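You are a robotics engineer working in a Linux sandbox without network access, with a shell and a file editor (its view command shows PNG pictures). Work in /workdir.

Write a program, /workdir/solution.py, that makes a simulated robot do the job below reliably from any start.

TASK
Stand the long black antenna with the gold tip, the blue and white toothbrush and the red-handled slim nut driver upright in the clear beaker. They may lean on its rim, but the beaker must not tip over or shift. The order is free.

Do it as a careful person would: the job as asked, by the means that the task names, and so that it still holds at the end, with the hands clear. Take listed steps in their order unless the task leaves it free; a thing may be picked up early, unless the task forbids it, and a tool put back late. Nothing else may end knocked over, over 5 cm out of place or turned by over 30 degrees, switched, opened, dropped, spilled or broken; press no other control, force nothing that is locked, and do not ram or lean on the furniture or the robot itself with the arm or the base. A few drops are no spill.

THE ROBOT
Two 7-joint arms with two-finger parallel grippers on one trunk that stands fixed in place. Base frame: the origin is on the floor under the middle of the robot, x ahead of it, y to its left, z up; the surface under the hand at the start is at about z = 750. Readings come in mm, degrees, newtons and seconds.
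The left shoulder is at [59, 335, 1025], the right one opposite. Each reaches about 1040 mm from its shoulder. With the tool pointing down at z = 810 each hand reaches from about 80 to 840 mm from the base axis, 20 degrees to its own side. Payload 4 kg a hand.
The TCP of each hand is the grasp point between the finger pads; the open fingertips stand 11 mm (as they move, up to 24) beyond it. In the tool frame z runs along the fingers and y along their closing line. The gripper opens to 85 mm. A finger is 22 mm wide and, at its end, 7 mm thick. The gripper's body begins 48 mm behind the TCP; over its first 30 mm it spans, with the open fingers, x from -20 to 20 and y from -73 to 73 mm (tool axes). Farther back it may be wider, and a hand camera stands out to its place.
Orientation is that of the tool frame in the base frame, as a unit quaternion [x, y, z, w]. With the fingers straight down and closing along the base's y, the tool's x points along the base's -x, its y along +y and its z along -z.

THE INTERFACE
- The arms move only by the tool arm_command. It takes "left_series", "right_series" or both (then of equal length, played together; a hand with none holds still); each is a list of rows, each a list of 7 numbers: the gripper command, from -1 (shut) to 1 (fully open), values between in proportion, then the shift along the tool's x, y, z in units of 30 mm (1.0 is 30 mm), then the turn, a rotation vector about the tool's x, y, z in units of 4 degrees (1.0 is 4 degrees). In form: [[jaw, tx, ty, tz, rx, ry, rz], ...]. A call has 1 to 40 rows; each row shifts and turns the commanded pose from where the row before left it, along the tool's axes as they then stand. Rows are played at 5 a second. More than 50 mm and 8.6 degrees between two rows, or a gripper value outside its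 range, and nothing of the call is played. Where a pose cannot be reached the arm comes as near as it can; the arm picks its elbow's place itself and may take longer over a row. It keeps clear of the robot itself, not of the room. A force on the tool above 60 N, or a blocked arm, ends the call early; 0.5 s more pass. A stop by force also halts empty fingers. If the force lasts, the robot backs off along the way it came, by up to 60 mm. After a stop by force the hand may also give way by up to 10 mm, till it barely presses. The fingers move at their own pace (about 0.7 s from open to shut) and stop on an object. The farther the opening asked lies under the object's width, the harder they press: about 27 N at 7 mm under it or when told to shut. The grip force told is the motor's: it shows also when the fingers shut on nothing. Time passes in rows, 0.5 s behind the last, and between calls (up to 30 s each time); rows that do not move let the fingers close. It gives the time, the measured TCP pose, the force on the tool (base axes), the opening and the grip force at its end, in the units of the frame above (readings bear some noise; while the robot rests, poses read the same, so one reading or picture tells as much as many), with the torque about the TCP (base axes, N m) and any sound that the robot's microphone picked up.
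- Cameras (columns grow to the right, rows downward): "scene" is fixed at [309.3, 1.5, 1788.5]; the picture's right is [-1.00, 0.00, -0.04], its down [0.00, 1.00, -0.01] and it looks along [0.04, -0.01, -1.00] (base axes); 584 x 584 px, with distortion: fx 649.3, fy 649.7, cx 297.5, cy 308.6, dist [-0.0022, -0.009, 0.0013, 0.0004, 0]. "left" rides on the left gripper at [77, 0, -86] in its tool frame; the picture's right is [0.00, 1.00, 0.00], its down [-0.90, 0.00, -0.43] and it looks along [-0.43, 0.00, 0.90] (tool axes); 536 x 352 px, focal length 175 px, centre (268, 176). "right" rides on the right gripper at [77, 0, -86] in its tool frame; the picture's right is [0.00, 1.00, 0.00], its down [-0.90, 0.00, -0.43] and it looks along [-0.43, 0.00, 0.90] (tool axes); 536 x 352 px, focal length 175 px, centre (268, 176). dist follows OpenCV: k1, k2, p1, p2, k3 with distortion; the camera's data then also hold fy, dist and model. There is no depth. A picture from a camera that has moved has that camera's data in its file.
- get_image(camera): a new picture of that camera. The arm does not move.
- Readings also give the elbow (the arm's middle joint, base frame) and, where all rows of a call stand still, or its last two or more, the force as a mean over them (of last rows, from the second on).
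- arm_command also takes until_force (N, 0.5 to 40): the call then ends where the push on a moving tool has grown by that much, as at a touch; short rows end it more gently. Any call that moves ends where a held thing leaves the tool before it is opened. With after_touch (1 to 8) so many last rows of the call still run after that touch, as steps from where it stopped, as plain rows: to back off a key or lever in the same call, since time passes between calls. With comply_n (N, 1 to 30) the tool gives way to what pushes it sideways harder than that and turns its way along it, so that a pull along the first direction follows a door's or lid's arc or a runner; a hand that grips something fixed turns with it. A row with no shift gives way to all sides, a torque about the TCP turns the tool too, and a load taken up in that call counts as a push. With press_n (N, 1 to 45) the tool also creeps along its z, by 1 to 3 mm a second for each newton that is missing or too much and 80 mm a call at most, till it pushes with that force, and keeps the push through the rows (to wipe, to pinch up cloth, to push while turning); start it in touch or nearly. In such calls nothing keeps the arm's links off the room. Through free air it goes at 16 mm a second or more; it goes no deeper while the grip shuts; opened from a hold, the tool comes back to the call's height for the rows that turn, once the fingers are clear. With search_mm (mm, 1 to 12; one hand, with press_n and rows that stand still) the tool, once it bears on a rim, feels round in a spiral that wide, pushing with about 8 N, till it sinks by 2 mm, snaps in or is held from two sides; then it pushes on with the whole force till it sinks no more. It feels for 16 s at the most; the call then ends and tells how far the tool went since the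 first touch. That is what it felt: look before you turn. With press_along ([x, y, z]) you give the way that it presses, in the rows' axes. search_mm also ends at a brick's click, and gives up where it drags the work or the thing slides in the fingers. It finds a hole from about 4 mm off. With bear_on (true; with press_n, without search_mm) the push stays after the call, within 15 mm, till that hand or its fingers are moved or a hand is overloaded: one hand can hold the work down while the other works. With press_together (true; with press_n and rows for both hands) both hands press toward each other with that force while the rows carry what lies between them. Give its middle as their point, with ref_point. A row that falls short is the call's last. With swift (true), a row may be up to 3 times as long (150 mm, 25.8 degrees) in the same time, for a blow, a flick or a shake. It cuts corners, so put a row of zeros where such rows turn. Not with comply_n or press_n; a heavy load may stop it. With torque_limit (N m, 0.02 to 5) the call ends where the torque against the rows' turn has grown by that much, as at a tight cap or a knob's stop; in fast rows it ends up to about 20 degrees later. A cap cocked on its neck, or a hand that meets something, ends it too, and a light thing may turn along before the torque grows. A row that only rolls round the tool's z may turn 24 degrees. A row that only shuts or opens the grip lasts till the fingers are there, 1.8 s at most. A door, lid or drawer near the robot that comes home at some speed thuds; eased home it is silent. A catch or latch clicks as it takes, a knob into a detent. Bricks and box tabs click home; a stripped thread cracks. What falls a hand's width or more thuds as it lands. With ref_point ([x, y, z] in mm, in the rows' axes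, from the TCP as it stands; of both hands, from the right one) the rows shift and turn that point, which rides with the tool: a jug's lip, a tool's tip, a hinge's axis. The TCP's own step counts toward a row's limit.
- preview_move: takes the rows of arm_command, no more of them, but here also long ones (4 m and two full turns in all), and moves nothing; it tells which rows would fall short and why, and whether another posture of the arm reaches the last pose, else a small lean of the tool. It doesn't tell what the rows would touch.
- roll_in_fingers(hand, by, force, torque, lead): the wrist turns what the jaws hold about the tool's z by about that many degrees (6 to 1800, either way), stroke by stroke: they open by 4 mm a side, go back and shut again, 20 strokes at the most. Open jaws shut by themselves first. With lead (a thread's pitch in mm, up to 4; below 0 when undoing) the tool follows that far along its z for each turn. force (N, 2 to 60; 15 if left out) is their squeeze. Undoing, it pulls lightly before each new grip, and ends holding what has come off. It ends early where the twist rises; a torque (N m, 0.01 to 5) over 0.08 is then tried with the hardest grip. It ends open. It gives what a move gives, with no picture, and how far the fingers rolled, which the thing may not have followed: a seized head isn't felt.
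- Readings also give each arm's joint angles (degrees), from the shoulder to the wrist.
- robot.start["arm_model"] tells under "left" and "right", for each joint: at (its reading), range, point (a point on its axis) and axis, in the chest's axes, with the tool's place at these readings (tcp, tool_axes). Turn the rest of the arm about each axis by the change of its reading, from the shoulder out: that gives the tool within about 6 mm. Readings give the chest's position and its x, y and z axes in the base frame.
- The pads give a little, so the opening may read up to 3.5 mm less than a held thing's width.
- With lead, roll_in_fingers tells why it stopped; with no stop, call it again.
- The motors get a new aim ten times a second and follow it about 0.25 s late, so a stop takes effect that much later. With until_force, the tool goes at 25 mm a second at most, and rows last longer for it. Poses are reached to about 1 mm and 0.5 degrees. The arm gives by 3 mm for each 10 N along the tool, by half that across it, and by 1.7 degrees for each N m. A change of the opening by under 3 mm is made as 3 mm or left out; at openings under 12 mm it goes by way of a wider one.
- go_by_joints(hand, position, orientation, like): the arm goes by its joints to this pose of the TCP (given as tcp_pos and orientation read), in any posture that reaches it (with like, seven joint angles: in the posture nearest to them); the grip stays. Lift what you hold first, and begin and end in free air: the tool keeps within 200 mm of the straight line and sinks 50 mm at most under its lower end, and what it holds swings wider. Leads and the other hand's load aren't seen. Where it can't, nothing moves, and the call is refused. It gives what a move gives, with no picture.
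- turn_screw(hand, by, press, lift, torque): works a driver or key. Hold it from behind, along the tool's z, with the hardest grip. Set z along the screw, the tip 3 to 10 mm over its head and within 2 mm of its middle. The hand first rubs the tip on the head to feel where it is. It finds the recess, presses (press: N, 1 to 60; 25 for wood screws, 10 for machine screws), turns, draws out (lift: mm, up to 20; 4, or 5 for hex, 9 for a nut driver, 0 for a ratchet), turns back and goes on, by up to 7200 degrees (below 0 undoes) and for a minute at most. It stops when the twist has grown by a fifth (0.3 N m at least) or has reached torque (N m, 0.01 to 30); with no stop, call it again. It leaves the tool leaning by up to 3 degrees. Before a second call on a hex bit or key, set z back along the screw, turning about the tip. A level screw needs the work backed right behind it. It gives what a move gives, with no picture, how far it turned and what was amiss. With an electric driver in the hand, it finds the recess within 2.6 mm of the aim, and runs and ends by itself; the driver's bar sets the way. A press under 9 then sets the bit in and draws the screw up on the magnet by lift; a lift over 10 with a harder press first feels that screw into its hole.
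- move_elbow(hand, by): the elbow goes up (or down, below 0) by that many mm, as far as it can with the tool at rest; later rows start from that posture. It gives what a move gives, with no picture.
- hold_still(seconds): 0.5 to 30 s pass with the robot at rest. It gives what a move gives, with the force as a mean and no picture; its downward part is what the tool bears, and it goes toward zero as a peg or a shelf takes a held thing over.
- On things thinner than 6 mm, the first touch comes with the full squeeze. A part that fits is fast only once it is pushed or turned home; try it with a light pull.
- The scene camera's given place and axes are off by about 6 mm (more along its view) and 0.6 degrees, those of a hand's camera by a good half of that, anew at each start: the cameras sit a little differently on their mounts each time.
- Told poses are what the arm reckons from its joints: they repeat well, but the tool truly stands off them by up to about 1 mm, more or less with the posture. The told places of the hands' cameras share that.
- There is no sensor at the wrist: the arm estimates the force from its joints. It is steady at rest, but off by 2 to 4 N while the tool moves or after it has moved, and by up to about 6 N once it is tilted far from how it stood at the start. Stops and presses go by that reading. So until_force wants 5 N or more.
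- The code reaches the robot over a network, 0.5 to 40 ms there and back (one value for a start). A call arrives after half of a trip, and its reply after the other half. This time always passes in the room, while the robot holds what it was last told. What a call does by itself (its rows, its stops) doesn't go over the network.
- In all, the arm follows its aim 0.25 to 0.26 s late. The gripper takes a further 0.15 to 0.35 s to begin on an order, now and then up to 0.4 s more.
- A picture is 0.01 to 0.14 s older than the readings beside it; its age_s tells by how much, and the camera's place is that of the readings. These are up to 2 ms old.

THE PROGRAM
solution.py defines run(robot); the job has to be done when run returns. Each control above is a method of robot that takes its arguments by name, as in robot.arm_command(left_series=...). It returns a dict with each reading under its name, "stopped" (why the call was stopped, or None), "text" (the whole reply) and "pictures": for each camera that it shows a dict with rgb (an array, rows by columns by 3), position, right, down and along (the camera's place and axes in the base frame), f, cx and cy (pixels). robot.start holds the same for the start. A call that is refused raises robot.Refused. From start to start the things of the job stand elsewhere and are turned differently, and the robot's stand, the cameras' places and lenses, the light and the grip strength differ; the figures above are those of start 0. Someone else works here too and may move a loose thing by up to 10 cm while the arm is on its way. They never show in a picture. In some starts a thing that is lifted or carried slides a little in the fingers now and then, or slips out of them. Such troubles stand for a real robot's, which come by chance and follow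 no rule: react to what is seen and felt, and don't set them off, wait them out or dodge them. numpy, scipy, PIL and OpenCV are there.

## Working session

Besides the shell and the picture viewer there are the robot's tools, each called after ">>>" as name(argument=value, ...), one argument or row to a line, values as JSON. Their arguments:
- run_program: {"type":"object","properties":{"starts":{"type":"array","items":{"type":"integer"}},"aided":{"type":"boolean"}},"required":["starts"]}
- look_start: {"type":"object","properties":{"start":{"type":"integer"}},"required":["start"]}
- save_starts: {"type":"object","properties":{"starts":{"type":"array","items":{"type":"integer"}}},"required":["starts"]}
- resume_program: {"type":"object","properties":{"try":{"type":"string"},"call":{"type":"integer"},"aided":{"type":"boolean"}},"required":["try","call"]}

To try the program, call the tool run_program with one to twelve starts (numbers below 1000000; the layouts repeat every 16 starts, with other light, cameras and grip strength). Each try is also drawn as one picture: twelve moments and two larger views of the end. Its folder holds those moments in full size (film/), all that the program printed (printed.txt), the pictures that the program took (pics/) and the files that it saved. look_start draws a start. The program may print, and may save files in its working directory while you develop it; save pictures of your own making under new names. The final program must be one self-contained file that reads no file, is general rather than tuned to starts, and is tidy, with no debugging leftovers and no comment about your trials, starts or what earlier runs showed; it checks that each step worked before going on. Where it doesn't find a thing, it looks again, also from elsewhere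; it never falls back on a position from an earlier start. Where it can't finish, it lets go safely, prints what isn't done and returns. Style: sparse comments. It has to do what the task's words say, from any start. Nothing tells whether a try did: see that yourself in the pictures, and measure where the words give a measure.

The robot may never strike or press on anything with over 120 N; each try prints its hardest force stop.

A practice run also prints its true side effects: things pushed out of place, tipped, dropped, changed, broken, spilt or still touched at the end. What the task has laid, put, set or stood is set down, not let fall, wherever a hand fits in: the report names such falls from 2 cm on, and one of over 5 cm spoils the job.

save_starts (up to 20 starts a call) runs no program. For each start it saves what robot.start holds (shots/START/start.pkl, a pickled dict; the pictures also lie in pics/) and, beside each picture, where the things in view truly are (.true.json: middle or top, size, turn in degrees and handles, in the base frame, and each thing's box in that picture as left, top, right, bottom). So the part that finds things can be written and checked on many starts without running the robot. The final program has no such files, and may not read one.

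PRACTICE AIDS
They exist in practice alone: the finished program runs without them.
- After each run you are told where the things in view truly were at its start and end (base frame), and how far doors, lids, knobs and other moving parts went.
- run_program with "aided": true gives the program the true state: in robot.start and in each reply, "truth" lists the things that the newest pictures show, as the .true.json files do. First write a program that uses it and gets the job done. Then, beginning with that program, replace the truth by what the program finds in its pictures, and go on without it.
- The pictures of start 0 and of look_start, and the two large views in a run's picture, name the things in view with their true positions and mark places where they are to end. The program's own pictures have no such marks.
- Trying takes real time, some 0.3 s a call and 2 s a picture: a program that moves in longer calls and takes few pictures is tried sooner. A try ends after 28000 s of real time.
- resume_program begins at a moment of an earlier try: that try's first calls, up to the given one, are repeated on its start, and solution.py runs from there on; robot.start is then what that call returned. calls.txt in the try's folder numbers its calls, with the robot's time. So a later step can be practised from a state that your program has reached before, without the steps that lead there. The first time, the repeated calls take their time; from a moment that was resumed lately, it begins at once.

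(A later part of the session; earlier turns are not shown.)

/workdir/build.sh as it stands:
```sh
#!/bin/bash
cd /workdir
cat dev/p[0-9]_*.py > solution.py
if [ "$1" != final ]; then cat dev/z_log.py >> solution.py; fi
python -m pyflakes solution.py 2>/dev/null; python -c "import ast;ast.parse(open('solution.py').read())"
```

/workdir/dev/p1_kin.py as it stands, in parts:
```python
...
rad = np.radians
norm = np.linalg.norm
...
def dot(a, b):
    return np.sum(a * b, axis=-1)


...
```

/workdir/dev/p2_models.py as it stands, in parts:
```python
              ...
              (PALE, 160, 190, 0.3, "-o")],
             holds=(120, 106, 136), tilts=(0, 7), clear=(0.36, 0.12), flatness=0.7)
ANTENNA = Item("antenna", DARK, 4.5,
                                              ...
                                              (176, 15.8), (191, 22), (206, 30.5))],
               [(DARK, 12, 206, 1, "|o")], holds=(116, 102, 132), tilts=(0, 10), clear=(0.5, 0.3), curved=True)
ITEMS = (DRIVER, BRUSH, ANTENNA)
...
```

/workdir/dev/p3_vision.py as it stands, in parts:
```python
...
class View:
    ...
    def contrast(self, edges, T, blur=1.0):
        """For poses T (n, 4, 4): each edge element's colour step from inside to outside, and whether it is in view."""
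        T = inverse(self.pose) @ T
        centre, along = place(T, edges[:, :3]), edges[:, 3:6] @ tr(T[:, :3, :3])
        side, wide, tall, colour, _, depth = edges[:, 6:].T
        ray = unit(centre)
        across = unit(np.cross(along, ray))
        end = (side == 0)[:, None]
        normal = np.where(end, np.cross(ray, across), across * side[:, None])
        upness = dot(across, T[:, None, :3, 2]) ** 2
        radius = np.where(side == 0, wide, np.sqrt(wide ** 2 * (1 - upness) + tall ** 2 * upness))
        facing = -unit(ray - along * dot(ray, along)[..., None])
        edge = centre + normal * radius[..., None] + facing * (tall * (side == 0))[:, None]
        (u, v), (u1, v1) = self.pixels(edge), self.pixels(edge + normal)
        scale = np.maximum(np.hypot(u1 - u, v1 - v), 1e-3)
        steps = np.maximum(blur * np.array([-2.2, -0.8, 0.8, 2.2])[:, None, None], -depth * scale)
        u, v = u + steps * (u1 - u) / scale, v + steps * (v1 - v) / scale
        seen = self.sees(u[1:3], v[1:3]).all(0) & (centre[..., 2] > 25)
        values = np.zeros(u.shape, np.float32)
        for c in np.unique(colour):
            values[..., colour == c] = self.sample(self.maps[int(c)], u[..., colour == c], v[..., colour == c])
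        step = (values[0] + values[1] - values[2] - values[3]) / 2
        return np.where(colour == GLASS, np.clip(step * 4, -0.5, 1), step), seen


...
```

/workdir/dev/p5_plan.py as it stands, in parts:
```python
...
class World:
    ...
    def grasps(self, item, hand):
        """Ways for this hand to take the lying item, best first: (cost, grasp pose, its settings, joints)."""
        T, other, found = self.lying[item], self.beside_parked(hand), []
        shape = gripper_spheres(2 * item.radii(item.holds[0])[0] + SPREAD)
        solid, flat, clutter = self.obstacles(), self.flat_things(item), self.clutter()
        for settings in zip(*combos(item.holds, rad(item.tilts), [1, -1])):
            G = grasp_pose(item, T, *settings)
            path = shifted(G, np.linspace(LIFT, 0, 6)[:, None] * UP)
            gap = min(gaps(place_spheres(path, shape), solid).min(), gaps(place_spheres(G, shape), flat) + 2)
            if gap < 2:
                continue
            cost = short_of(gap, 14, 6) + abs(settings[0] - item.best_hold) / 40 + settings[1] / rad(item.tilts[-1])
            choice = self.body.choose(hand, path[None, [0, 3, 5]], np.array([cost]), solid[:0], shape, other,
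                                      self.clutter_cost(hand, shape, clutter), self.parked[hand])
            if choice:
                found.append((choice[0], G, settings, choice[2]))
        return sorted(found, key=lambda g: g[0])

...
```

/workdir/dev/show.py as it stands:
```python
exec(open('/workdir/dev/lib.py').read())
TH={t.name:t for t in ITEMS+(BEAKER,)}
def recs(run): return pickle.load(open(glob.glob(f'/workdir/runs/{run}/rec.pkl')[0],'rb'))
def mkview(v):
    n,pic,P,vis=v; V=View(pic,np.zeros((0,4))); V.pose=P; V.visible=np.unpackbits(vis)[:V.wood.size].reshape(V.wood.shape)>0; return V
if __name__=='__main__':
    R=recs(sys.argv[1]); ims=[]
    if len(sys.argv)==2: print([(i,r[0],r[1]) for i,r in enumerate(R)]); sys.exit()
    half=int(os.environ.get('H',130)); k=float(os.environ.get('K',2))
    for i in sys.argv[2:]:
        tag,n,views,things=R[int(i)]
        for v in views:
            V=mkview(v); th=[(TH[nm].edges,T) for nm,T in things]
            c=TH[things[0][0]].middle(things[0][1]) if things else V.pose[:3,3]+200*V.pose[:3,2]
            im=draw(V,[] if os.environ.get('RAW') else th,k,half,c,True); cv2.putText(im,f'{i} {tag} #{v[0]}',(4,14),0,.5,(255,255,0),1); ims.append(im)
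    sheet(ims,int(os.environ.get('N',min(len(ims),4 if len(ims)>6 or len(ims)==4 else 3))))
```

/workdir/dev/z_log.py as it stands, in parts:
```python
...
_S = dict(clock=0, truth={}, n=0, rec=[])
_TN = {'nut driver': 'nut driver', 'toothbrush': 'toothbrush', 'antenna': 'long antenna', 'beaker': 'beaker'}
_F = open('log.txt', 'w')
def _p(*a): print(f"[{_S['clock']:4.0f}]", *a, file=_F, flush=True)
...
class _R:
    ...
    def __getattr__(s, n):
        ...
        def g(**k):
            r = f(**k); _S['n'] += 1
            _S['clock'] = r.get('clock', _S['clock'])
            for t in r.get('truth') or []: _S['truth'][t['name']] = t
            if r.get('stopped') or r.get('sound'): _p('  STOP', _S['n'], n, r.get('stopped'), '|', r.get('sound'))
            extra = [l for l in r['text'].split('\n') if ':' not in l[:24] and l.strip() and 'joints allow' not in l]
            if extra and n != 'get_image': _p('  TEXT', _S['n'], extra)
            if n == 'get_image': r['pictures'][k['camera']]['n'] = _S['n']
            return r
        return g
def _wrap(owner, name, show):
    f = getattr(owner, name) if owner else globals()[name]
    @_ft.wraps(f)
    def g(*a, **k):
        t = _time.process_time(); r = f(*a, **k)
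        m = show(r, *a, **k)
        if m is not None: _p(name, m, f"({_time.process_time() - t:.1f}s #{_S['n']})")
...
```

```bash
cd /workdir; tail -n +8 runs/008_start1/log.txt | cut -c1-230 | grep -v check_hold
```

```text
[ 118] recognise nut driver [672.7  67.9 758.7] yaw97 q0.56 e0.45 TRUE[673, 69, 759] y97 t0 z750 (0.0s #56)
[ 127] pick nut driver True w5.6 z24.4 (0.3s #61)
[ 127] insertion near=False 0.4 foot[-1.9 -7.3  6.5] lean11.8@-105 (0.2s #61)
[ 147] fit_held nut driver wide=False q0.53 0.44 d[ 1.9  0.  -0.3] r[-0.   1.1 -0. ] mid[427.8  38.4 936. ] foot[428.9  42.3 858.1] lean3.0@-105 TRUE[428, 38, 935] y-101 t88 z857 (0.0s #71)
[ 147] insertion near=True 0.2 foot[-5.3 -5.3  6.5] lean11.8@-135 (0.2s #71)
[ 151] fit_held nut driver wide=False q0.47 0.45 d[ 0.9  0.  -1.3] r[0.  1.4 0. ] mid[404.4 -25.7 878.1] foot[407.5 -22.3 800.2] lean3.4@-132 TRUE[405, -25, 876] y-119 t89 z799 (0.0s #74)
[ 153] fit_held nut driver wide=False q0.36 0.34 d[ 2.6 -0.   0.8] r[ 0.  -0.7  0. ] mid[406.8 -23.7 840.7] foot[408.  -22.5 762.7] lean1.3@-135 TRUE[406, -24, 837] y-128 t89 z760 (0.0s #76)
[ 156] fit_held nut driver wide=False q0.31 0.27 d[ 1.4  0.  -1.6] r[ 0.   1.2 -0. ] mid[396.  -33.6 833.9] foot[408.  -21.7 757.8] lean12.5@-135 TRUE[397, -33, 832] y-135 t80 z754 (0.0s #78)
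[ 162] fit_standing nut driver global=False q0.24 mid[407.6 -23.9 831.3] foot[-5.4 -3.6  3.4] lean3.1@-98 TRUE[407, -23, 832] y136 t90 z754 (0.1s #83)
[ 162] fit_standing nut driver global=True q0.16 mid[424.2 -27.5 831. ] foot[ 22.3 -18.8   4.3] lean10.2@148 TRUE[407, -23, 832] y136 t90 z754 (0.5s #83)
[ 162] check_beaker beaker [413.7 -16.1] TRUE[413, -16, 785] y115 t0 z750 (0.7s #83)
[ 162] insert True (3.4s #83)
[ 162] plan toothbrush (4.3, 'right', 136, 0, -1) (3.7s #83)
[ 189] recognise toothbrush [ 503.4 -218.7  754.5] yaw-121 q0.74 e0.67 TRUE[503, -220, 758] y-121 t0 z750 (0.0s #93)
[ 192] recognise toothbrush NONE TRUE[430, -183, 758] y-128 t1 z750 (0.0s #96)
[ 198] recognise toothbrush [ 429.7 -183.2  754.5] yaw-128 q0.75 e0.69 TRUE[430, -183, 758] y-128 t0 z750 (0.7s #101)
[ 198] pick toothbrush False w85.2 (1.9s #101)
[ 198] plan toothbrush (2.0, 'left', 120, 7, -1) (4.2s #101)
[ 225] recognise toothbrush [ 430.5 -182.3  754.5] yaw-128 q0.72 e0.62 TRUE[430, -183, 758] y-128 t0 z750 (0.0s #113)
[ 228] recognise toothbrush [ 430.8 -181.6  754.5] yaw-128 q0.72 e0.61 TRUE[430, -183, 758] y-128 t0 z750 (0.0s #116)
[ 237]   STOP 121 arm_command stopped in row 7 (left hand): the held thing left the tool; the commanded pose is now the measured one | None
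[ 237]   TEXT 121 ['stopped in row 7 (left hand): the held thing left the tool; the commanded pose is now the measured one']
[ 239] pick toothbrush False w84.8 (0.3s #123)
[ 260] recognise toothbrush [ 418.3 -198.7  754.5] yaw-127 q0.73 e0.67 TRUE[417, -197, 758] y-127 t11 z749 (0.7s #136)
[ 260] plan toothbrush (2.0, 'left', 120, 7, -1) (4.0s #136)
[ 283] recognise toothbrush [ 416.8 -195.6  754.5] yaw-127 q0.73 e0.65 TRUE[417, -197, 758] y-127 t11 z749 (0.0s #146)
[ 286] recognise toothbrush [ 417.8 -194.8  754.5] yaw-127 q0.73 e0.62 TRUE[417, -197, 758] y-127 t11 z749 (0.0s #149)
[ 295] pick toothbrush True w10.4 z25.5 (0.2s #154)
[ 295] insertion near=False 0.6 foot[ 7.2 12.5  5.5] lean9.6@60 (0.2s #154)
[ 319] fit_held toothbrush wide=False q0.36 0.30 d[2.4 0.  0.8] r[-0.  -0.1 -0. ] mid[459.3  62.  953.5] foot[458.1  59.8 858.6] lean1.5@62 TRUE[460, 65, 953] y74 t91 z858 (0.0s #168)
[ 319] insertion near=True 0.3 foot[ 7.2 12.5  5.5] lean9.6@60 (0.2s #168)
[ 322] fit_held toothbrush wide=False q0.28 0.26 d[-0.4  0.  -0.6] r[-0.1 -0.9 -0. ] mid[422.9  -2.2 893.2] foot[421.   -5.5 798.2] lean2.3@61 TRUE[425, 2, 894] y73 t91 z799 (0.0s #171)
[ 322] fit_held toothbrush wide=True q0.28 0.26 d[-0.4  0.  -0.6] r[-0.1 -0.9 -0. ] mid[422.9  -2.2 893.2] foot[421.   -5.5 798.2] lean2.3@61 TRUE[425, 2, 894] y73 t91 z799 (0.4s #171)
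[ 325] fit_held toothbrush wide=False q0.22 0.22 d[ 0.7  0.  -0.3] r[-0.1 -0.8 -0. ] mid[422.8  -2.7 855.2] foot[420.9  -5.9 760.3] lean2.2@60 TRUE[424, 1, 854] y72 t91 z759 (0.0s #173)
[ 325] fit_held toothbrush wide=True q0.23 0.22 d[11.9 -0.  -0.5] r[-0.1 -0.8 -0. ] mid[422.8  -2.6 866.4] foot[421.   -5.8 771.5] lean2.2@61 TRUE[424, 1, 854] y72 t91 z759 (0.4s #173)
[ 328] fit_held toothbrush wide=False q0.18 0.16 d[-0.5  0.  -0. ] r[-0.  -1.6 -0. ] mid[427.6   7.9 848.9] foot[418.2  -7.8 755.7] lean11.1@59 TRUE[429, 12, 849] y61 t99 z754 (0.0s #175)
[ 328] fit_held toothbrush wide=True q0.20 0.16 d[30.1  0.  -1.7] r[-0.   0.8  0. ] mid[429.8  11.6 879.2] foot[422.4  -0.7 785.2] lean8.7@59 TRUE[429, 12, 849] y61 t99 z754 (0.4s #175)
[ 334] fit_standing nut driver global=False q0.19 mid[404.1 -24.3 831.3] foot[-3.1 -7.6  3.5] lean3.7@172 TRUE[407, -23, 831] y151 t90 z754 (0.1s #180)
[ 334] fit_standing nut driver global=True q0.20 mid[414.7 -30.1 830.8] foot[  2.1 -29.    4.5] lean12.0@89 TRUE[407, -23, 831] y151 t90 z754 (0.5s #180)
[ 334] fit_standing toothbrush global=False q0.21 mid[424.   10.3 845.8] foot[3.7 5.6 3.8] lean14.3@70 TRUE[427, 15, 847] y72 t101 z752 (0.1s #180)
[ 334] fit_standing toothbrush global=True q0.22 mid[423.8  10.  845.5] foot[2.7 4.2 3.8] lean15.1@69 TRUE[427, 15, 847] y72 t101 z752 (0.6s #180)
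[ 334] check_beaker beaker [412.2 -17.4] TRUE[413, -16, 785] y115 t0 z750 (1.3s #180)
[ 334] insert True (5.1s #180)
[ 334] plan antenna (3.0, 'right', 132, 10, 1) (6.5s #180)
[ 355] recognise antenna [470.  296.3 754.5] yaw-171 q0.77 e0.69 TRUE[471, 284, 755] y9 t0 z748 (0.0s #186)
[ 358] recognise antenna [469.9 296.5 754.5] yaw-171 q0.65 e0.49 TRUE[471, 284, 755] y9 t0 z748 (0.0s #189)
[ 367]   STOP 194 arm_command stopped in row 7 (right hand): the held thing left the tool; the commanded pose is now the measured one | None
[ 367]   TEXT 194 ['stopped in row 7 (right hand): the held thing left the tool; the commanded pose is now the measured one']
[ 370] pick antenna False w85.2 (0.2s #196)
[ 393] recognise antenna [466.5 304.2 754.5] yaw-160 q0.75 e0.64 TRUE[461, 316, 755] y21 t180 z748 (1.2s #209)
[ 393] plan antenna (4.7, 'right', 132, 10, -1) (5.8s #209)
[ 417] recognise antenna [468.4 304.2 754.5] yaw-160 q0.79 e0.66 TRUE[461, 316, 755] y21 t180 z748 (0.0s #219)
[ 421] recognise antenna [468.6 304.  754.5] yaw-160 q0.72 e0.57 TRUE[461, 316, 755] y21 t180 z748 (0.0s #222)
[ 430] pick antenna True w6.8 z25.6 (0.2s #227)
[ 430] insertion near=False 2.4 foot[13.9 -3.7  5.6] lean9.6@-15 (0.3s #227)
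[ 446] fit_held antenna wide=False q0.02 -0.01 d[ 3.1 -0.   0.4] r[ 0.2 -0.2 -0. ] mid[480.6 -83.1 961.8] foot[471.2 -82.2 859.2] lean4.6@-13 TRUE[475, -46, 985] y119 t40 z927 (0.1s #236)
[ 446] fit_held antenna wide=True q0.55 -0.01 d[ 1.5 -1.8 12.9] r[15.1 59.8 -8.7] mid[461.6 -52.  976.1] foot[411.6  25.4 930.1] lean63.7@-58 TRUE[475, -46, 985] y119 t40 z927 (0.4s #236)
[ 446] insertion near=True NONE (0.3s #236)
[ 446] insertion near=False 0.7 foot[-9.7 -5.6  5.8] lean12.2@-150 (0.3s #236)
[ 479] fit_held antenna wide=False q0.40 0.15 d[ 5.1  0.  -0.4] r[16.2 -0.6 -0. ] mid[327.6  12.5 963.8] foot[336.9  19.8 861.4] lean5.7@-146 TRUE[320, -1, 963] y39 t89 z859 (0.0s #251)
[ 479] fit_held antenna wide=True q0.40 0.15 d[ 5.1  0.  -0.4] r[16.2 -0.6 -0. ] mid[327.6  12.5 963.8] foot[336.9  19.8 861.4] lean5.7@-146 TRUE[320, -1, 963] y39 t89 z859 (0.4s #251)
[ 479] insertion near=True 0.7 foot[-10.9  -2.9   5.8] lean12.2@-165 (0.3s #251)
[ 483] fit_held antenna wide=False q0.59 0.44 d[-1.4  0.  -0.7] r[ 7.7  0.2 -0. ] mid[383.9 -24.7 899.8] foot[395.8 -20.9 797.6] lean6.4@-169 TRUE[376, -39, 901] y5 t87 z797 (0.0s #254)
[ 485] fit_held antenna wide=False q0.51 0.27 d[ 0.1  0.  -0.4] r[ 2.  -1.6 -0. ] mid[387.2 -22.8 861.5] foot[395.5 -16.6 759. ] lean5.0@-148 TRUE[378, -36, 862] y49 t90 z758 (0.0s #256)
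[ 487] fit_held antenna wide=False q0.41 0.37 d[-1.   0.   0.6] r[-1.8 -0.3 -0. ] mid[380.8 -26.4 855.8] foot[402.3 -19.4 755.3] lean12.0@-165 TRUE[371, -40, 856] y15 t84 z751 (0.0s #258)
[ 494] fit_standing nut driver global=False q0.21 mid[406.9 -18.  829.6] foot[-16.2 -22.2   5.1] lean17.3@60 TRUE[404, -23, 832] y168 t87 z753 (0.1s #263)
[ 494] fit_standing nut driver global=True q0.20 mid[400.  -21.5 831. ] foot[-14.6 -19.8   4.3] lean10.7@77 TRUE[404, -23, 832] y168 t87 z753 (0.5s #263)
[ 494] fit_standing toothbrush global=False q0.28 mid[432.5   4.1 844.6] foot[ 1.2 -0.2  4. ] lean17.3@46 TRUE[429, -43, 835] y-81 t78 z750 (0.1s #263)
[ 494] fit_standing toothbrush global=True q0.38 mid[424.5 -44.  833.4] foot[ 5.1 24.6  4.8] lean34.1@-81 TRUE[429, -43, 835] y-81 t78 z750 (0.6s #263)
[ 494] fit_standing antenna global=False q0.36 mid[378.9 -28.2 855.1] foot[-16.7  -5.4   3.6] lean8.9@-159 TRUE[372, -38, 854] y18 t85 z749 (0.1s #263)
[ 494] fit_standing antenna global=True q0.37 mid[375.8 -30.7 855.6] foot[-23.3  -9.8   3.4] lean6.6@-162 TRUE[372, -38, 854] y18 t85 z749 (1.0s #263)
[ 494] check_beaker beaker [411.5 -15.9] TRUE[412, -16, 785] y117 t0 z750 (2.4s #263)
[ 494] insert True (7.3s #263)
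[ 516] end calls 273 cpu 76
```

View /workdir/runs/008_start1/film.png

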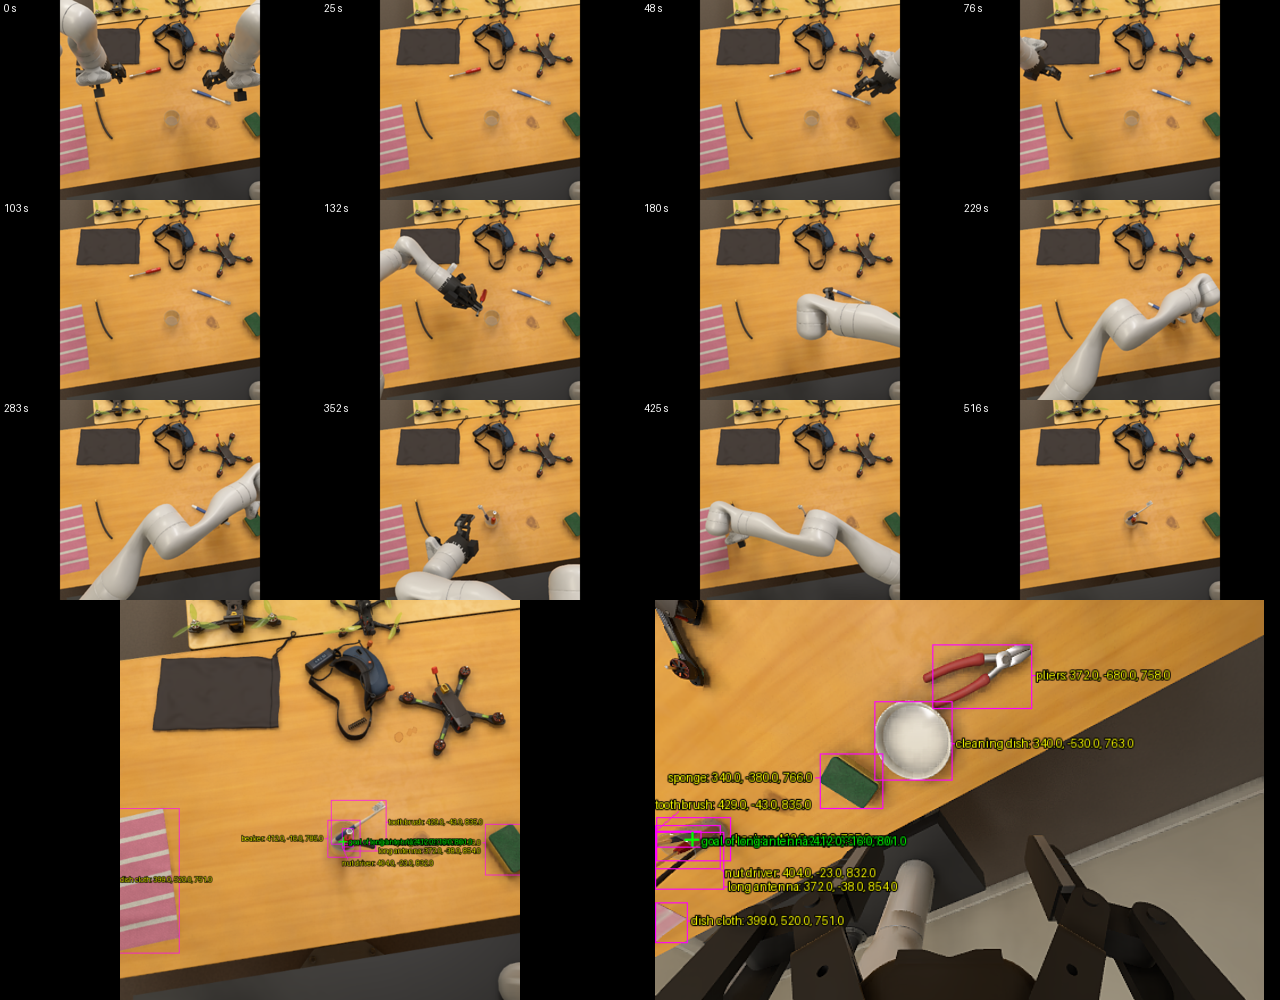

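```bash
cd /workdir; python dev/show.py 008_start1; tail -n +8 runs/008_start2/log.txt | cut -c1-200 | grep -v "check_hold\|recog\|wide=True"
```

```text
[(0, 'recog', 6), (1, 'recog', 34), (2, 'recog', 42), (3, 'recog', 49), (4, 'recog', 53), (5, 'recog', 56), (6, 'held', 71), (7, 'held', 74), (8, 'held', 76), (9, 'held', 78), (10, 'stand', 83), (11, 'stand', 83), (12, 'recog', 93), (13, 'norecog', 96), (14, 'recog', 101), (15, 'recog', 113), (16, 'recog', 116), (17, 'recog', 136), (18, 'recog', 146), (19, 'recog', 149), (20, 'held', 168), (21, 'held', 171), (22, 'held', 171), (23, 'held', 173), (24, 'held', 173), (25, 'held', 175), (26, 'held', 175), (27, 'stand', 180), (28, 'stand', 180), (29, 'stand', 180), (30, 'stand', 180), (31, 'recog', 186), (32, 'recog', 189), (33, 'recog', 209), (34, 'recog', 219), (35, 'recog', 222), (36, 'held', 236), (37, 'held', 236), (38, 'held', 251), (39, 'held', 251), (40, 'held', 254), (41, 'held', 256), (42, 'held', 258), (43, 'stand', 263), (44, 'stand', 263), (45, 'stand', 263), (46, 'stand', 263), (47, 'stand', 263), (48, 'stand', 263)]
[ 114] pick nut driver False w85.0 (2.8s #54)
[ 114] plan nut driver (0.7, 'right', 118, 0, -1) (0.7s #54)
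[ 131] pick nut driver True w5.6 z24.0 (0.4s #65)
[ 131] insertion near=False 0.4 foot[1.9 7.3 6.5] lean11.8@75 (0.3s #65)
[ 153] fit_held nut driver wide=False q0.44 0.13 d[ 0.2 -0.   1.1] r[-0.1 -4.  -0. ] mid[ 450.  -145.3  934.7] foot[ 447.7 -142.6  856.8] lean2.6@-49 TRUE[450, -145, 936] y-45 t92 z858 (0.0s #75)
[ 153] insertion near=True 0.1 foot[-1.9  7.3  6.5] lean11.8@105 (0.2s #75)
[ 157] fit_held nut driver wide=False q0.44 0.37 d[ 1.9 -0.   1.2] r[ 0.  -2.5 -0. ] mid[424.9 -79.7 879.1] foot[424.3 -78.7 801.2] lean0.9@-58 TRUE[425, -80, 878] y101 t88 z801 (0.0s #78)
[ 159] fit_held nut driver wide=False q0.34 0.34 d[ 0.6  0.  -0.4] r[0.  0.2 0. ] mid[425.2 -82.  837.5] foot[426.1 -84.8 759.6] lean2.1@109 TRUE[426, -83, 837] y108 t85 z759 (0.0s #80)
[ 162] fit_held nut driver wide=False q0.32 0.31 d[ 0.7 -0.  -0.6] r[0.  1.1 0. ] mid[422.2 -69.9 833.4] foot[427.  -86.8 757.4] lean13.0@106 TRUE[422, -70, 832] y106 t75 z755 (0.0s #82)
[ 168] fit_standing nut driver global=False q0.32 mid[421.  -69.5 830.5] foot[0.5 8.2 4.7] lean13.8@118 TRUE[422, -70, 831] y107 t76 z754 (0.1s #87)
[ 168] fit_standing nut driver global=True q0.32 mid[421.  -69.5 830.5] foot[0.6 8.1 4.7] lean13.9@118 TRUE[422, -70, 831] y107 t76 z754 (0.5s #87)
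[ 168] check_beaker beaker [429.1 -94.1] TRUE[429, -93, 785] y153 t0 z750 (0.7s #87)
[ 168] insert True (3.2s #87)
[ 168] plan toothbrush (1.8, 'right', 120, 0, -1) (4.1s #87)
[ 208] pick toothbrush True w10.5 z24.2 (0.4s #107)
[ 208] insertion near=False 1.5 foot[-8.1 -8.1  5.6] lean9.9@-135 (0.3s #107)
[ 234] fit_held toothbrush wide=False q0.17 0.13 d[-3.5 -0.   0.3] r[-0.  -0.3  0. ] mid[ 445.1 -174.5  947.2] foot[ 450.7 -168.   852.6] lean5.2@-131 TRUE[447, -178, 952] y-117 t94 z856 (0.0s #121)
[ 234] insertion near=True 1.1 foot[-8.1 -8.1  5.6] lean9.9@-135 (0.2s #121)
[ 238] fit_held toothbrush wide=False q0.09 0.06 d[-1.7  0.   0.6] r[ 0.  -2.5 -0. ] mid[ 413.  -110.   892.1] foot[ 416.7 -101.   797.6] lean5.9@-112 TRUE[415, -114, 895] y-118 t93 z799 (0.0s #124)
[ 240] fit_held toothbrush wide=False q0.07 0.06 d[-2.4  0.   0.7] r[ 0. -3. -0.] mid[ 413.8 -108.   851.6] foot[417.1 -98.4 757.2] lean6.2@-109 TRUE[416, -112, 855] y-118 t93 z759 (0.0s #126)
[ 243] fit_held toothbrush wide=False q0.03 0.03 d[ 1.2 -0.   2.1] r[-0.   0.3  0. ] mid[ 410.3 -114.5  850.7] foot[ 422.3 -102.5  757.2] lean10.3@-135 TRUE[412, -116, 851] y-123 t95 z756 (0.0s #128)
[ 250] fit_standing nut driver global=False q0.34 mid[423.9 -70.1 831.2] foot[ 0.1 13.2  4.1] lean9.0@121 TRUE[424, -71, 831] y112 t77 z754 (0.1s #133)
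[ 250] fit_standing nut driver global=True q0.34 mid[424.  -70.3 831.2] foot[ 0.5 14.   4.1] lean8.5@125 TRUE[424, -71, 831] y112 t77 z754 (0.5s #133)
[ 250] fit_standing toothbrush global=False q0.14 mid[ 417.6 -120.7  845. ] foot[-9.  -0.4  3.9] lean16.4@-97 TRUE[417, -122, 845] y-101 t101 z751 (0.1s #133)
[ 250] fit_standing toothbrush global=True q0.15 mid[ 416.1 -117.7  844.1] foot[-12.6   6.2   4. ] lean18.5@-93 TRUE[417, -122, 845] y-101 t101 z751 (0.6s #133)
[ 250] check_beaker beaker [430.1 -93.8] TRUE[429, -93, 785] y153 t0 z750 (1.3s #133)
[ 250] insert True (5.4s #133)
[ 250] plan antenna (1.1, 'left', 116, 0, -1) (1.1s #133)
[ 281] pick antenna True w7.3 z23.5 (0.2s #149)
[ 281] insertion near=False 0.9 foot[10.9 -2.9  5.8] lean12.2@-15 (0.3s #149)
[ 299] fit_held antenna wide=False q0.58 0.44 d[0.8 0.  1.4] r[-9.6  0.1 -0. ] mid[485.1 -37.  959.7] foot[480.8 -35.2 856.8] lean1.7@-14 TRUE[497, -45, 961] y-59 t91 z857 (0.0s #158)
[ 299] insertion near=True 0.6 foot[ 9.7 -5.6  5.8] lean12.2@-30 (0.2s #158)
[ 303] fit_held antenna wide=False q0.54 0.44 d[5.2 0.  0.3] r[-3.6 -1.1 -0.1] mid[ 446.2 -103.4  907. ] foot[ 440.8 -101.9  804.2] lean2.4@-3 TRUE[457, -112, 903] y-60 t91 z799 (0.0s #161)
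[ 305] fit_held antenna wide=False q0.43 0.38 d[ 2.1 -0.   0.8] r[-5.3 -0.8 -0. ] mid[ 443.7 -101.4  864.2] foot[439.4 -99.3 761.3] lean1.8@-14 TRUE[454, -110, 858] y-37 t90 z754 (0.0s #163)
[ 308] fit_held antenna wide=False q0.15 0.11 d[-2.4  0.   1. ] r[-0.8  1.  -0. ] mid[ 459.8 -110.6  857.8] foot[440.6 -98.1 757.4] lean11.9@-32 TRUE[469, -119, 852] y145 t90 z747 (0.0s #165)
[ 315] fit_standing nut driver global=False q0.17 mid[424.5 -70.3 830.8] foot[1.  7.9 4.5] lean11.8@108 TRUE[424, -71, 832] y115 t78 z754 (0.1s #170)
[ 315] fit_standing nut driver global=True q0.19 mid[418.4 -73.3 830.6] foot[-11.1   2.1   4.6] lean13.2@87 TRUE[424, -71, 832] y115 t78 z754 (0.5s #170)
[ 315] fit_standing toothbrush global=False q0.09 mid[ 430.2 -126.5  841.3] foot[-6.7  3.9  4.3] lean23.6@-77 TRUE[448, -122, 831] y-41 t112 z747 (0.1s #170)
[ 315] fit_standing toothbrush global=True q0.23 mid[ 446.9 -117.5  832.6] foot[-22.8  11.7   4.8] lean35.1@-41 TRUE[448, -122, 831] y-41 t112 z747 (0.6s #170)
[ 315] fit_standing antenna global=False q0.48 mid[ 456.4 -108.7  855.3] foot[15.  -6.9  3.5] lean7.7@-34 TRUE[468, -116, 855] y154 t91 z750 (0.1s #170)
[ 315] fit_standing antenna global=True q0.48 mid[ 456.4 -108.8  855.3] foot[14.9 -7.3  3.5] lean7.6@-32 TRUE[468, -116, 855] y154 t91 z750 (1.1s #170)
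[ 315] check_beaker beaker [428.5 -93.3] TRUE[429, -93, 785] y153 t0 z750 (2.5s #170)
[ 315] insert True (4.9s #170)
[ 336] end calls 178 cpu 45
```

```bash
cd /workdir; RAW=1 H=100 K=2 N=4 python dev/show.py 008_start1 20 21 23 25 37 38 40 41 42 43 10
```

```text
(no output)
```

View /workdir/pics/a.png

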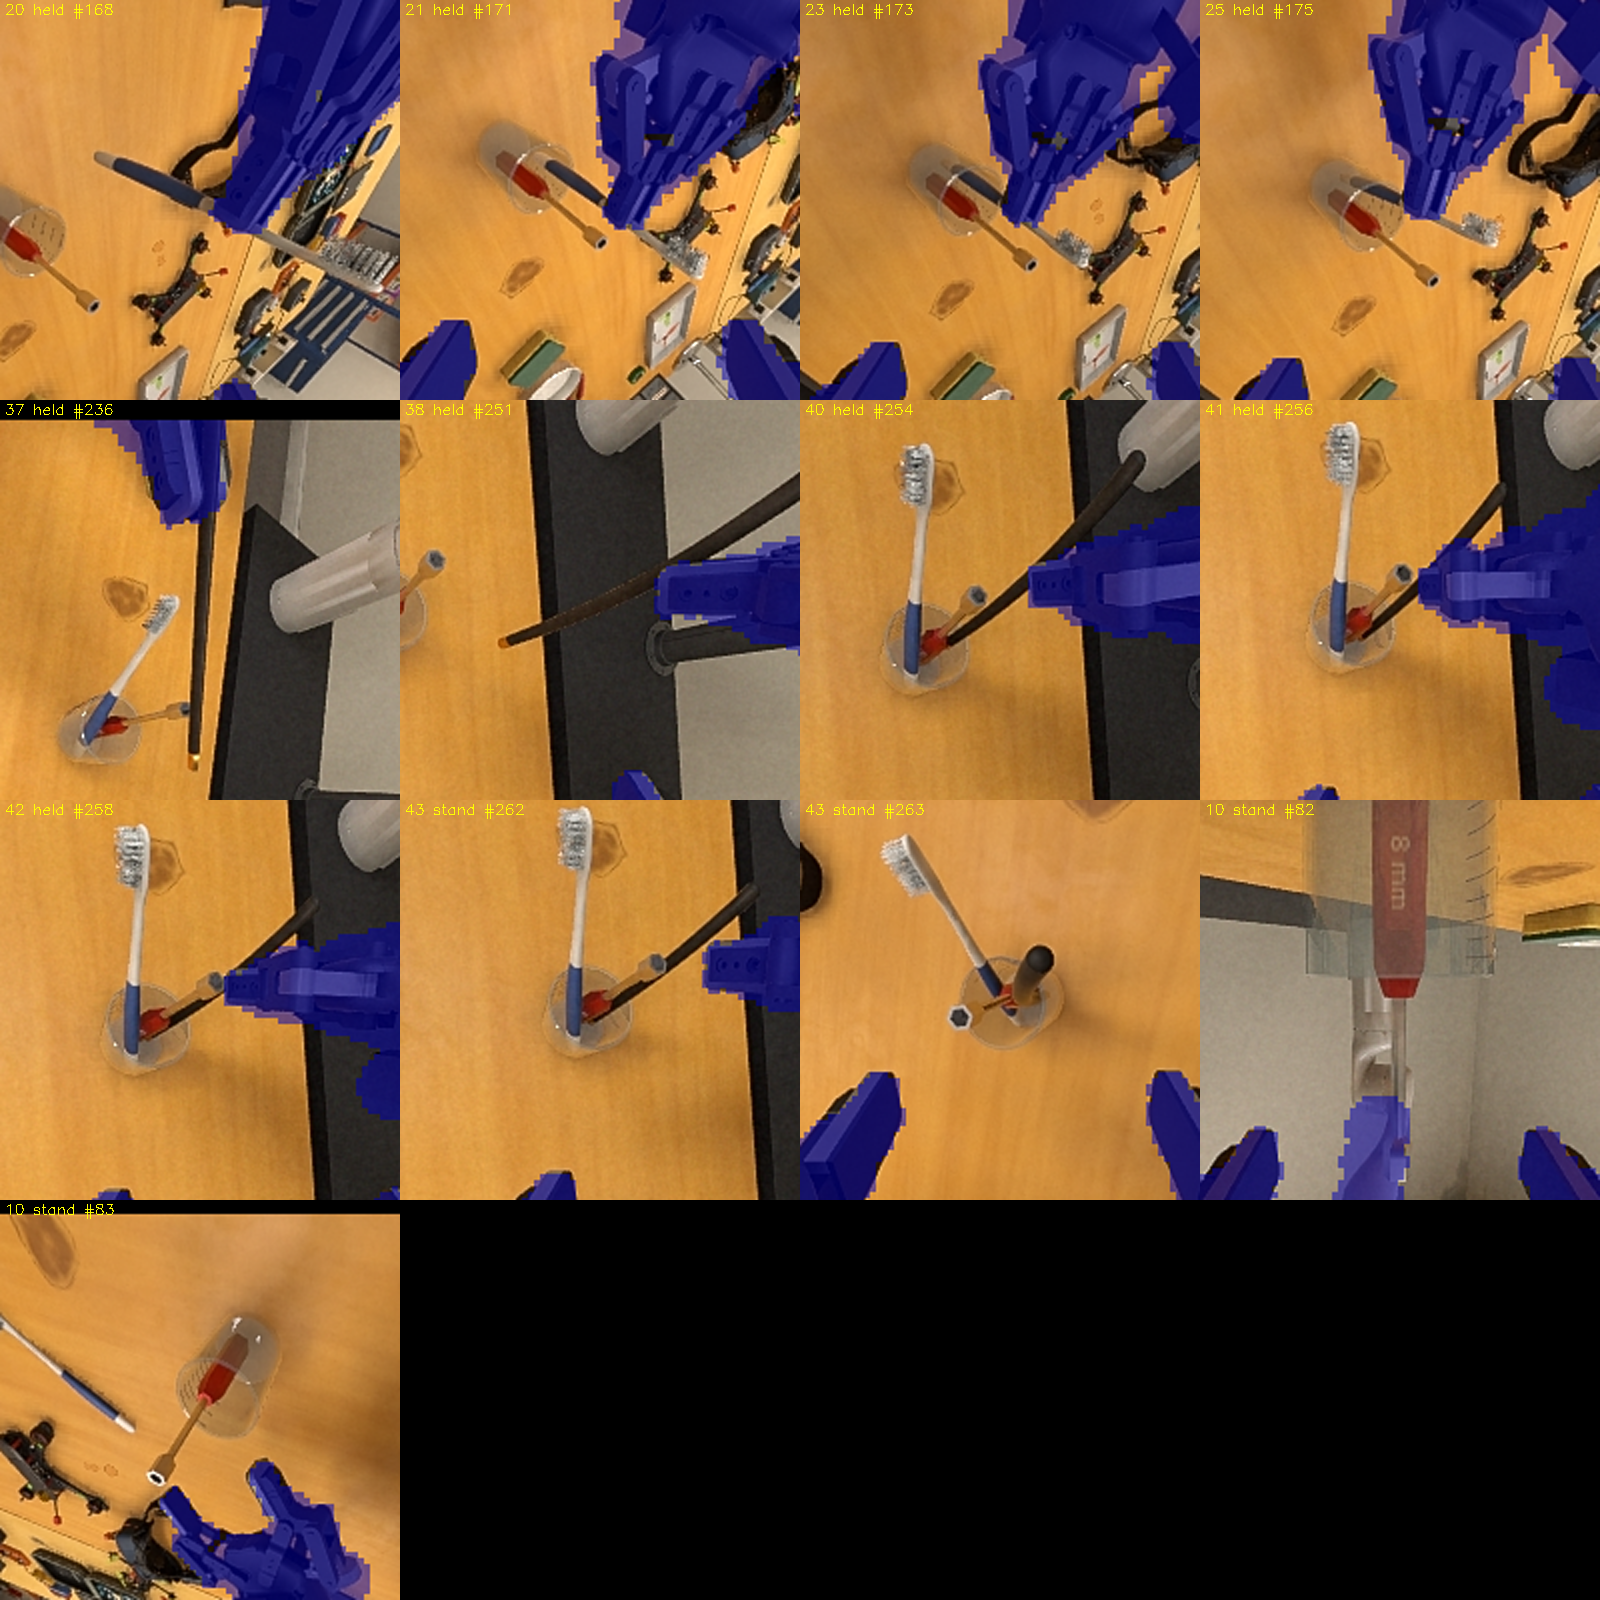

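```bash
cd /workdir; python dev/show.py 008_start2 | cut -c300-; RAW=1 H=80 K=2.4 N=4 python dev/show.py 008_start2 18 20 24 28 30 31 32 33 38; python - <<'E'
import json,glob
for f in sorted(glob.glob('/workdir/runs/008_start2/pics/*.json'))[-3:]: print(f)
E
tail -5 runs/008_start2/calls.txt | cut -c1-200
```

```text
ecog', 102), (17, 'held', 121), (18, 'held', 121), (19, 'held', 124), (20, 'held', 124), (21, 'held', 126), (22, 'held', 126), (23, 'held', 128), (24, 'held', 128), (25, 'stand', 133), (26, 'stand', 133), (27, 'stand', 133), (28, 'stand', 133), (29, 'recog', 141), (30, 'recog', 144), (31, 'held', 158), (32, 'held', 161), (33, 'held', 163), (34, 'held', 165), (35, 'held', 165), (36, 'stand', 170), (37, 'stand', 170), (38, 'stand', 170), (39, 'stand', 170), (40, 'stand', 170), (41, 'stand', 170)]
/workdir/runs/008_start2/pics/200_right.json
/workdir/runs/008_start2/pics/204_left.json
/workdir/runs/008_start2/pics/205_right.json
174 327.3 s go_by_joints
175 329.6 s go_by_joints
176 331.6 s go_by_joints
177 333.6 s go_by_joints
178 335.6 s go_by_joints
```

View /workdir/pics/a.png

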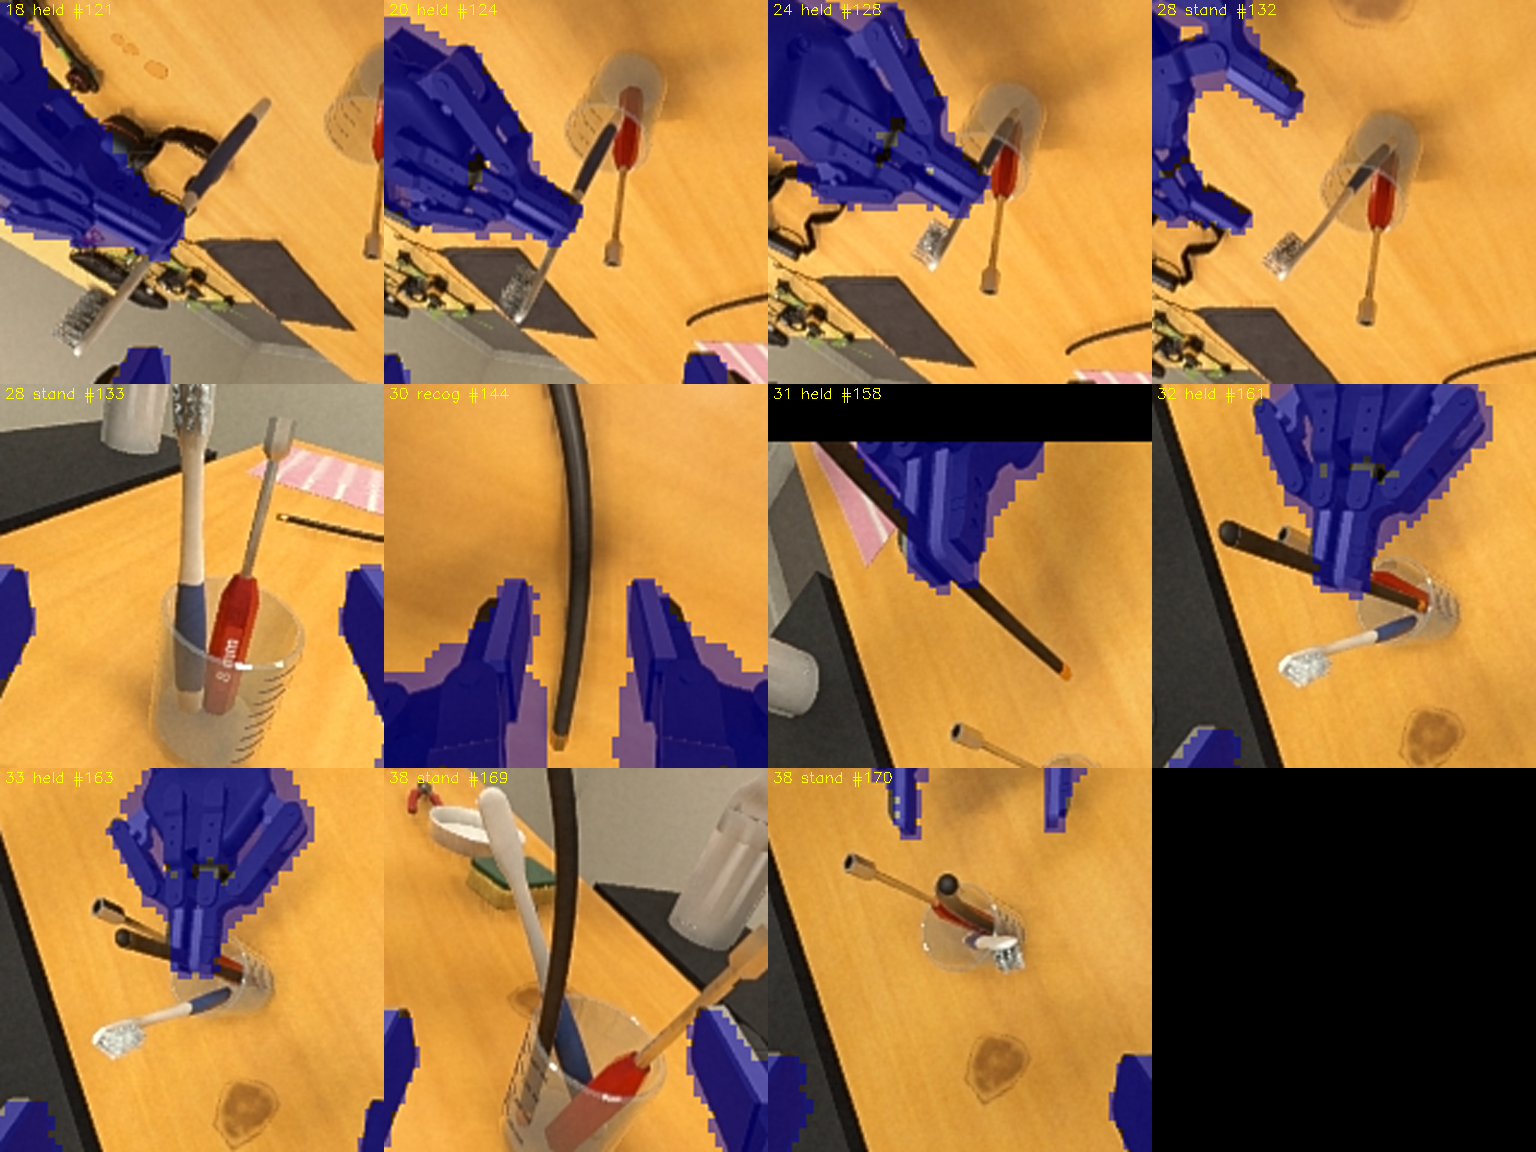

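```bash
cd /workdir; sed -n 126,136p runs/008_start2/calls.txt; cat > solution.py <<'E'
def run(robot):
    print(list(robot.start.keys())[:40])
    for k in range(9):
        r = robot.get_image(camera='left')
        print(r.get('clock'), [(t['name'][:5], t['centre'], t['yaw'], t['tilt'], t['foot_top_z'], t.get('handles')) for t in r['truth'] if t['name'] in ('toothbrush', 'nut driver')])
        robot.hold_still(seconds=5 if k < 4 else 20)
E
```

```text
126 240.5 s get_image
127 242.7 s arm_command
128 242.7 s get_image
129 245.2 s arm_command
130 247.7 s arm_command
131 249.7 s arm_command
132 249.7 s get_image
133 249.7 s get_image
134 255.2 s go_by_joints
135 258.1 s go_by_joints
136 261.1 s go_by_joints
```

>>> resume_program(
  try="008_start2",
  call=131,
  aided=true,
)

```text
start 2: the program ran to its end; ended at 375 s after 18 calls; force stops 0; side effects: none; picture: runs/009_start2/film.png
truly, at the start (base frame, mm): toothbrush middle [402.0, 83.0, 758.0], turned 76.0 degrees; beaker middle [429.0, -93.0, 785.0], turned 153.0 degrees; nut driver middle [592.0, 25.0, 759.0], turned 64.0 degrees; long antenna middle [454.0, 268.0, 755.0], turned -161.0 degrees; front right bare motor middle [612.0, -284.0, 771.0], turned to -0.0 degrees (shut 0.0, open 360.0); third head strap link middle [670.0, -90.0, 762.0], turned to -0.0 degrees (shut -60.0, open 60.0); second head strap link middle [683.0, -119.0, 762.0], turned to -0.0 degrees (shut -60.0, open 60.0); fourth head strap link middle [691.0, -64.0, 762.0], turned to -0.0 degrees (shut -60.0, open 60.0)
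truly, at the end (base frame, mm): toothbrush middle [417.0, -122.0, 845.0], turned -101.0 degrees; beaker middle [429.0, -93.0, 785.0], turned 153.0 degrees; nut driver middle [424.0, -71.0, 831.0], turned 112.0 degrees; long antenna middle [454.0, 268.0, 755.0], turned -161.0 degrees; front right bare motor middle [612.0, -284.0, 771.0], turned to -0.0 degrees (shut 0.0, open 360.0); sponge middle [340.0, -380.0, 766.0]; third head strap link middle [670.0, -90.0, 762.0], turned to -0.0 degrees (shut -60.0, open 60.0); second head strap link middle [683.0, -119.0, 762.0], turned to -0.0 degrees (shut -60.0, open 60.0); first head strap link middle [709.0, -134.0, 762.0], turned to -0.0 degrees (shut -60.0, open 60.0); fourth head strap link middle [691.0, -64.0, 762.0], turned to -0.0 degrees (shut -60.0, open 60.0); spiral cable wrap middle [708.0, -102.0, 756.0], turned 112.0 degrees; fifth head strap link middle [726.0, -57.0, 762.0], turned to -0.0 degrees (shut -60.0, open 60.0); bare quadcopter middle [715.0, -338.0, 780.0], turned -162.0 degrees; rear right bare motor middle [754.0, -238.0, 771.0], turned to -0.0 degrees (shut 0.0, open 360.0); sixth head strap link middle [758.0, -62.0, 762.0], turned to -0.0 degrees (shut -60.0, open 60.0); video goggles middle [829.0, -129.0, 783.0], turned -167.0 degrees
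truly, parts that move: front right bare motor turns from 0 (shut) to 360 (open) degrees: -0 at the start, -0 to -0 on the way, -0 at the end; third head strap link turns from -60 (shut) to 60 (open) degrees: -0 at the start, -0 to -0 on the way, -0 at the end; second head strap link turns from -60 (shut) to 60 (open) degrees: -0 at the start, -0 to -0 on the way, -0 at the end; fourth head strap link turns from -60 (shut) to 60 (open) degrees: -0 at the start, -0 to -0 on the way, -0 at the end; first head strap link turns from -60 (shut) to 60 (open) degrees: -0 at the start, -0 to -0 on the way, -0 at the end; fifth head strap link turns from -60 (shut) to 60 (open) degrees: -0 at the start, -0 to -0 on the way, -0 at the end; rear right bare motor turns from 0 (shut) to 360 (open) degrees: -0 at the start, -0 to -0 on the way, -0 at the end; front left bare motor turns from 0 (shut) to 360 (open) degrees: 0 at the start, 0 to 0 on the way, 0 at the end
['stopped', 'text', 'clock', 'left_tcp_pos', 'left_orientation', 'left_force', 'left_mean force', 'left_wrist_torque', 'left_grip_width', 'left_finger_force', 'left_joint angles', 'left_elbow', 'right_tcp_pos', 'right_orientation', 'right_force', 'right_mean force', 'right_wrist_torque', 'right_grip_width', 'right_finger_force', 'right_joint angles', 'right_elbow', "right joints allow a turn about the tool's z of", 'chest position', 'chest axes', 'truth', 'pictures', 'arm_model']
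None [('tooth', [417.0, -122.0, 845.0], -101.0, 101, [751.0, 940.0], [[417.0, -110.0, 809.0]]), ('nut d', [424.0, -71.0, 831.0], 112.0, 77, [754.0, 909.0], None)]
None [('tooth', [417.0, -122.0, 845.0], -101.0, 101, [751.0, 940.0], [[417.0, -110.0, 809.0]]), ('nut d', [424.0, -71.0, 831.0], 112.0, 77, [754.0, 909.0], None)]
None [('tooth', [417.0, -122.0, 845.0], -101.0, 101, [751.0, 940.0], [[417.0, -110.0, 809.0]]), ('nut d', [424.0, -71.0, 831.0], 112.0, 77, [754.0, 909.0], None)]
None [('tooth', [417.0, -122.0, 845.0], -101.0, 101, [751.0, 940.0], [[417.0, -110.0, 809.0]]), ('nut d', [424.0, -71.0, 831.0], 112.0, 77, [754.0, 909.0], None)]
None [('tooth', [417.0, -122.0, 845.0], -101.0, 101, [751.0, 940.0], [[417.0, -110.0, 809.0]]), ('nut d', [424.0, -71.0, 831.0], 112.0, 77, [754.0, 909.0], None)]
None [('tooth', [417.0, -122.0, 845.0], -101.0, 101, [751.0, 940.0], [[417.0, -110.0, 809.0]]), ('nut d', [424.0, -71.0, 831.0], 112.0, 77, [754.0, 909.0], None)]
None [('tooth', [417.0, -122.0, 845.0], -101.0, 101, [751.0, 940.0], [[417.0, -110.0, 809.0]]), ('nut d', [424.0, -71.0, 831.0], 112.0, 77, [754.0, 909.0], None)]
None [('tooth', [417.0, -122.0, 845.0], -101.0, 101, [751.0, 940.0], [[417.0, -110.0, 809.0]]), ('nut d', [424.0, -71.0, 831.0], 112.0, 77, [754.0, 909.0], None)]
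None [('tooth', [417.0, -122.0, 845.0], -101.0, 101, [751.0, 940.0], [[417.0, -110.0, 809.0]]), ('nut d', [424.0, -71.0, 831.0], 112.0, 77, [754.0, 909.0], None)]
```

```bash
cd /workdir; python - <<'E'
p='dev/z_log.py'; s=open(p).read()
s=s.replace('''            if n == 'get_image': r['pictures'][k['camera']]['n'] = _S['n']
''','''            if n == 'get_image': r['pictures'][k['camera']]['n'] = _S['n']
            elif _WATCH and 'truth' in r and 'job' in _S and (_S['job'].world.standing or _S['job'].held):
                j = _S['job']; tr_ = {t['name']: t for t in s.r.get_image(camera='scene')['truth']}; _S['n'] += 1
                for name in [i.name for i in j.world.standing] + ['beaker']:
                    t = tr_.get(_TN[name]); old = _S.setdefault('seen', {}).get(name)
                    if t:
                        if old and norm(np.subtract(t['centre'], old[0])) > 2.5: _p('  MOVED', name, old, '->', t['centre'], '#', _S['n'] - 1, n, k.get('hand') or [x for x in k if 'series' in x])
                        _S['seen'][name] = (t['centre'], _S['n'] - 1)
''')
s=s.replace("_F = open(","_WATCH = True\n_F = open(")
open(p,'w').write(s)
p='dev/p3_vision.py'; s=open(p).read()
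s=s.replace("upness = dot(across, T[:, None, :3, 2]) ** 2","upness = np.minimum(dot(across, T[:, None, :3, 2]) ** 2, 1)")
open(p,'w').write(s)
p='dev/p2_models.py'; s=open(p).read()
s=s.replace("tilts=(0, 7)","tilts=(0,)").replace("tilts=(0, 10)","tilts=(0,)")
open(p,'w').write(s)
p='dev/p5_plan.py'; s=open(p).read()
s=s.replace("settings[1] / rad(item.tilts[-1])","settings[1] / rad(20)")
open(p,'w').write(s)
E
./build.sh
```

```text
(no output)
```

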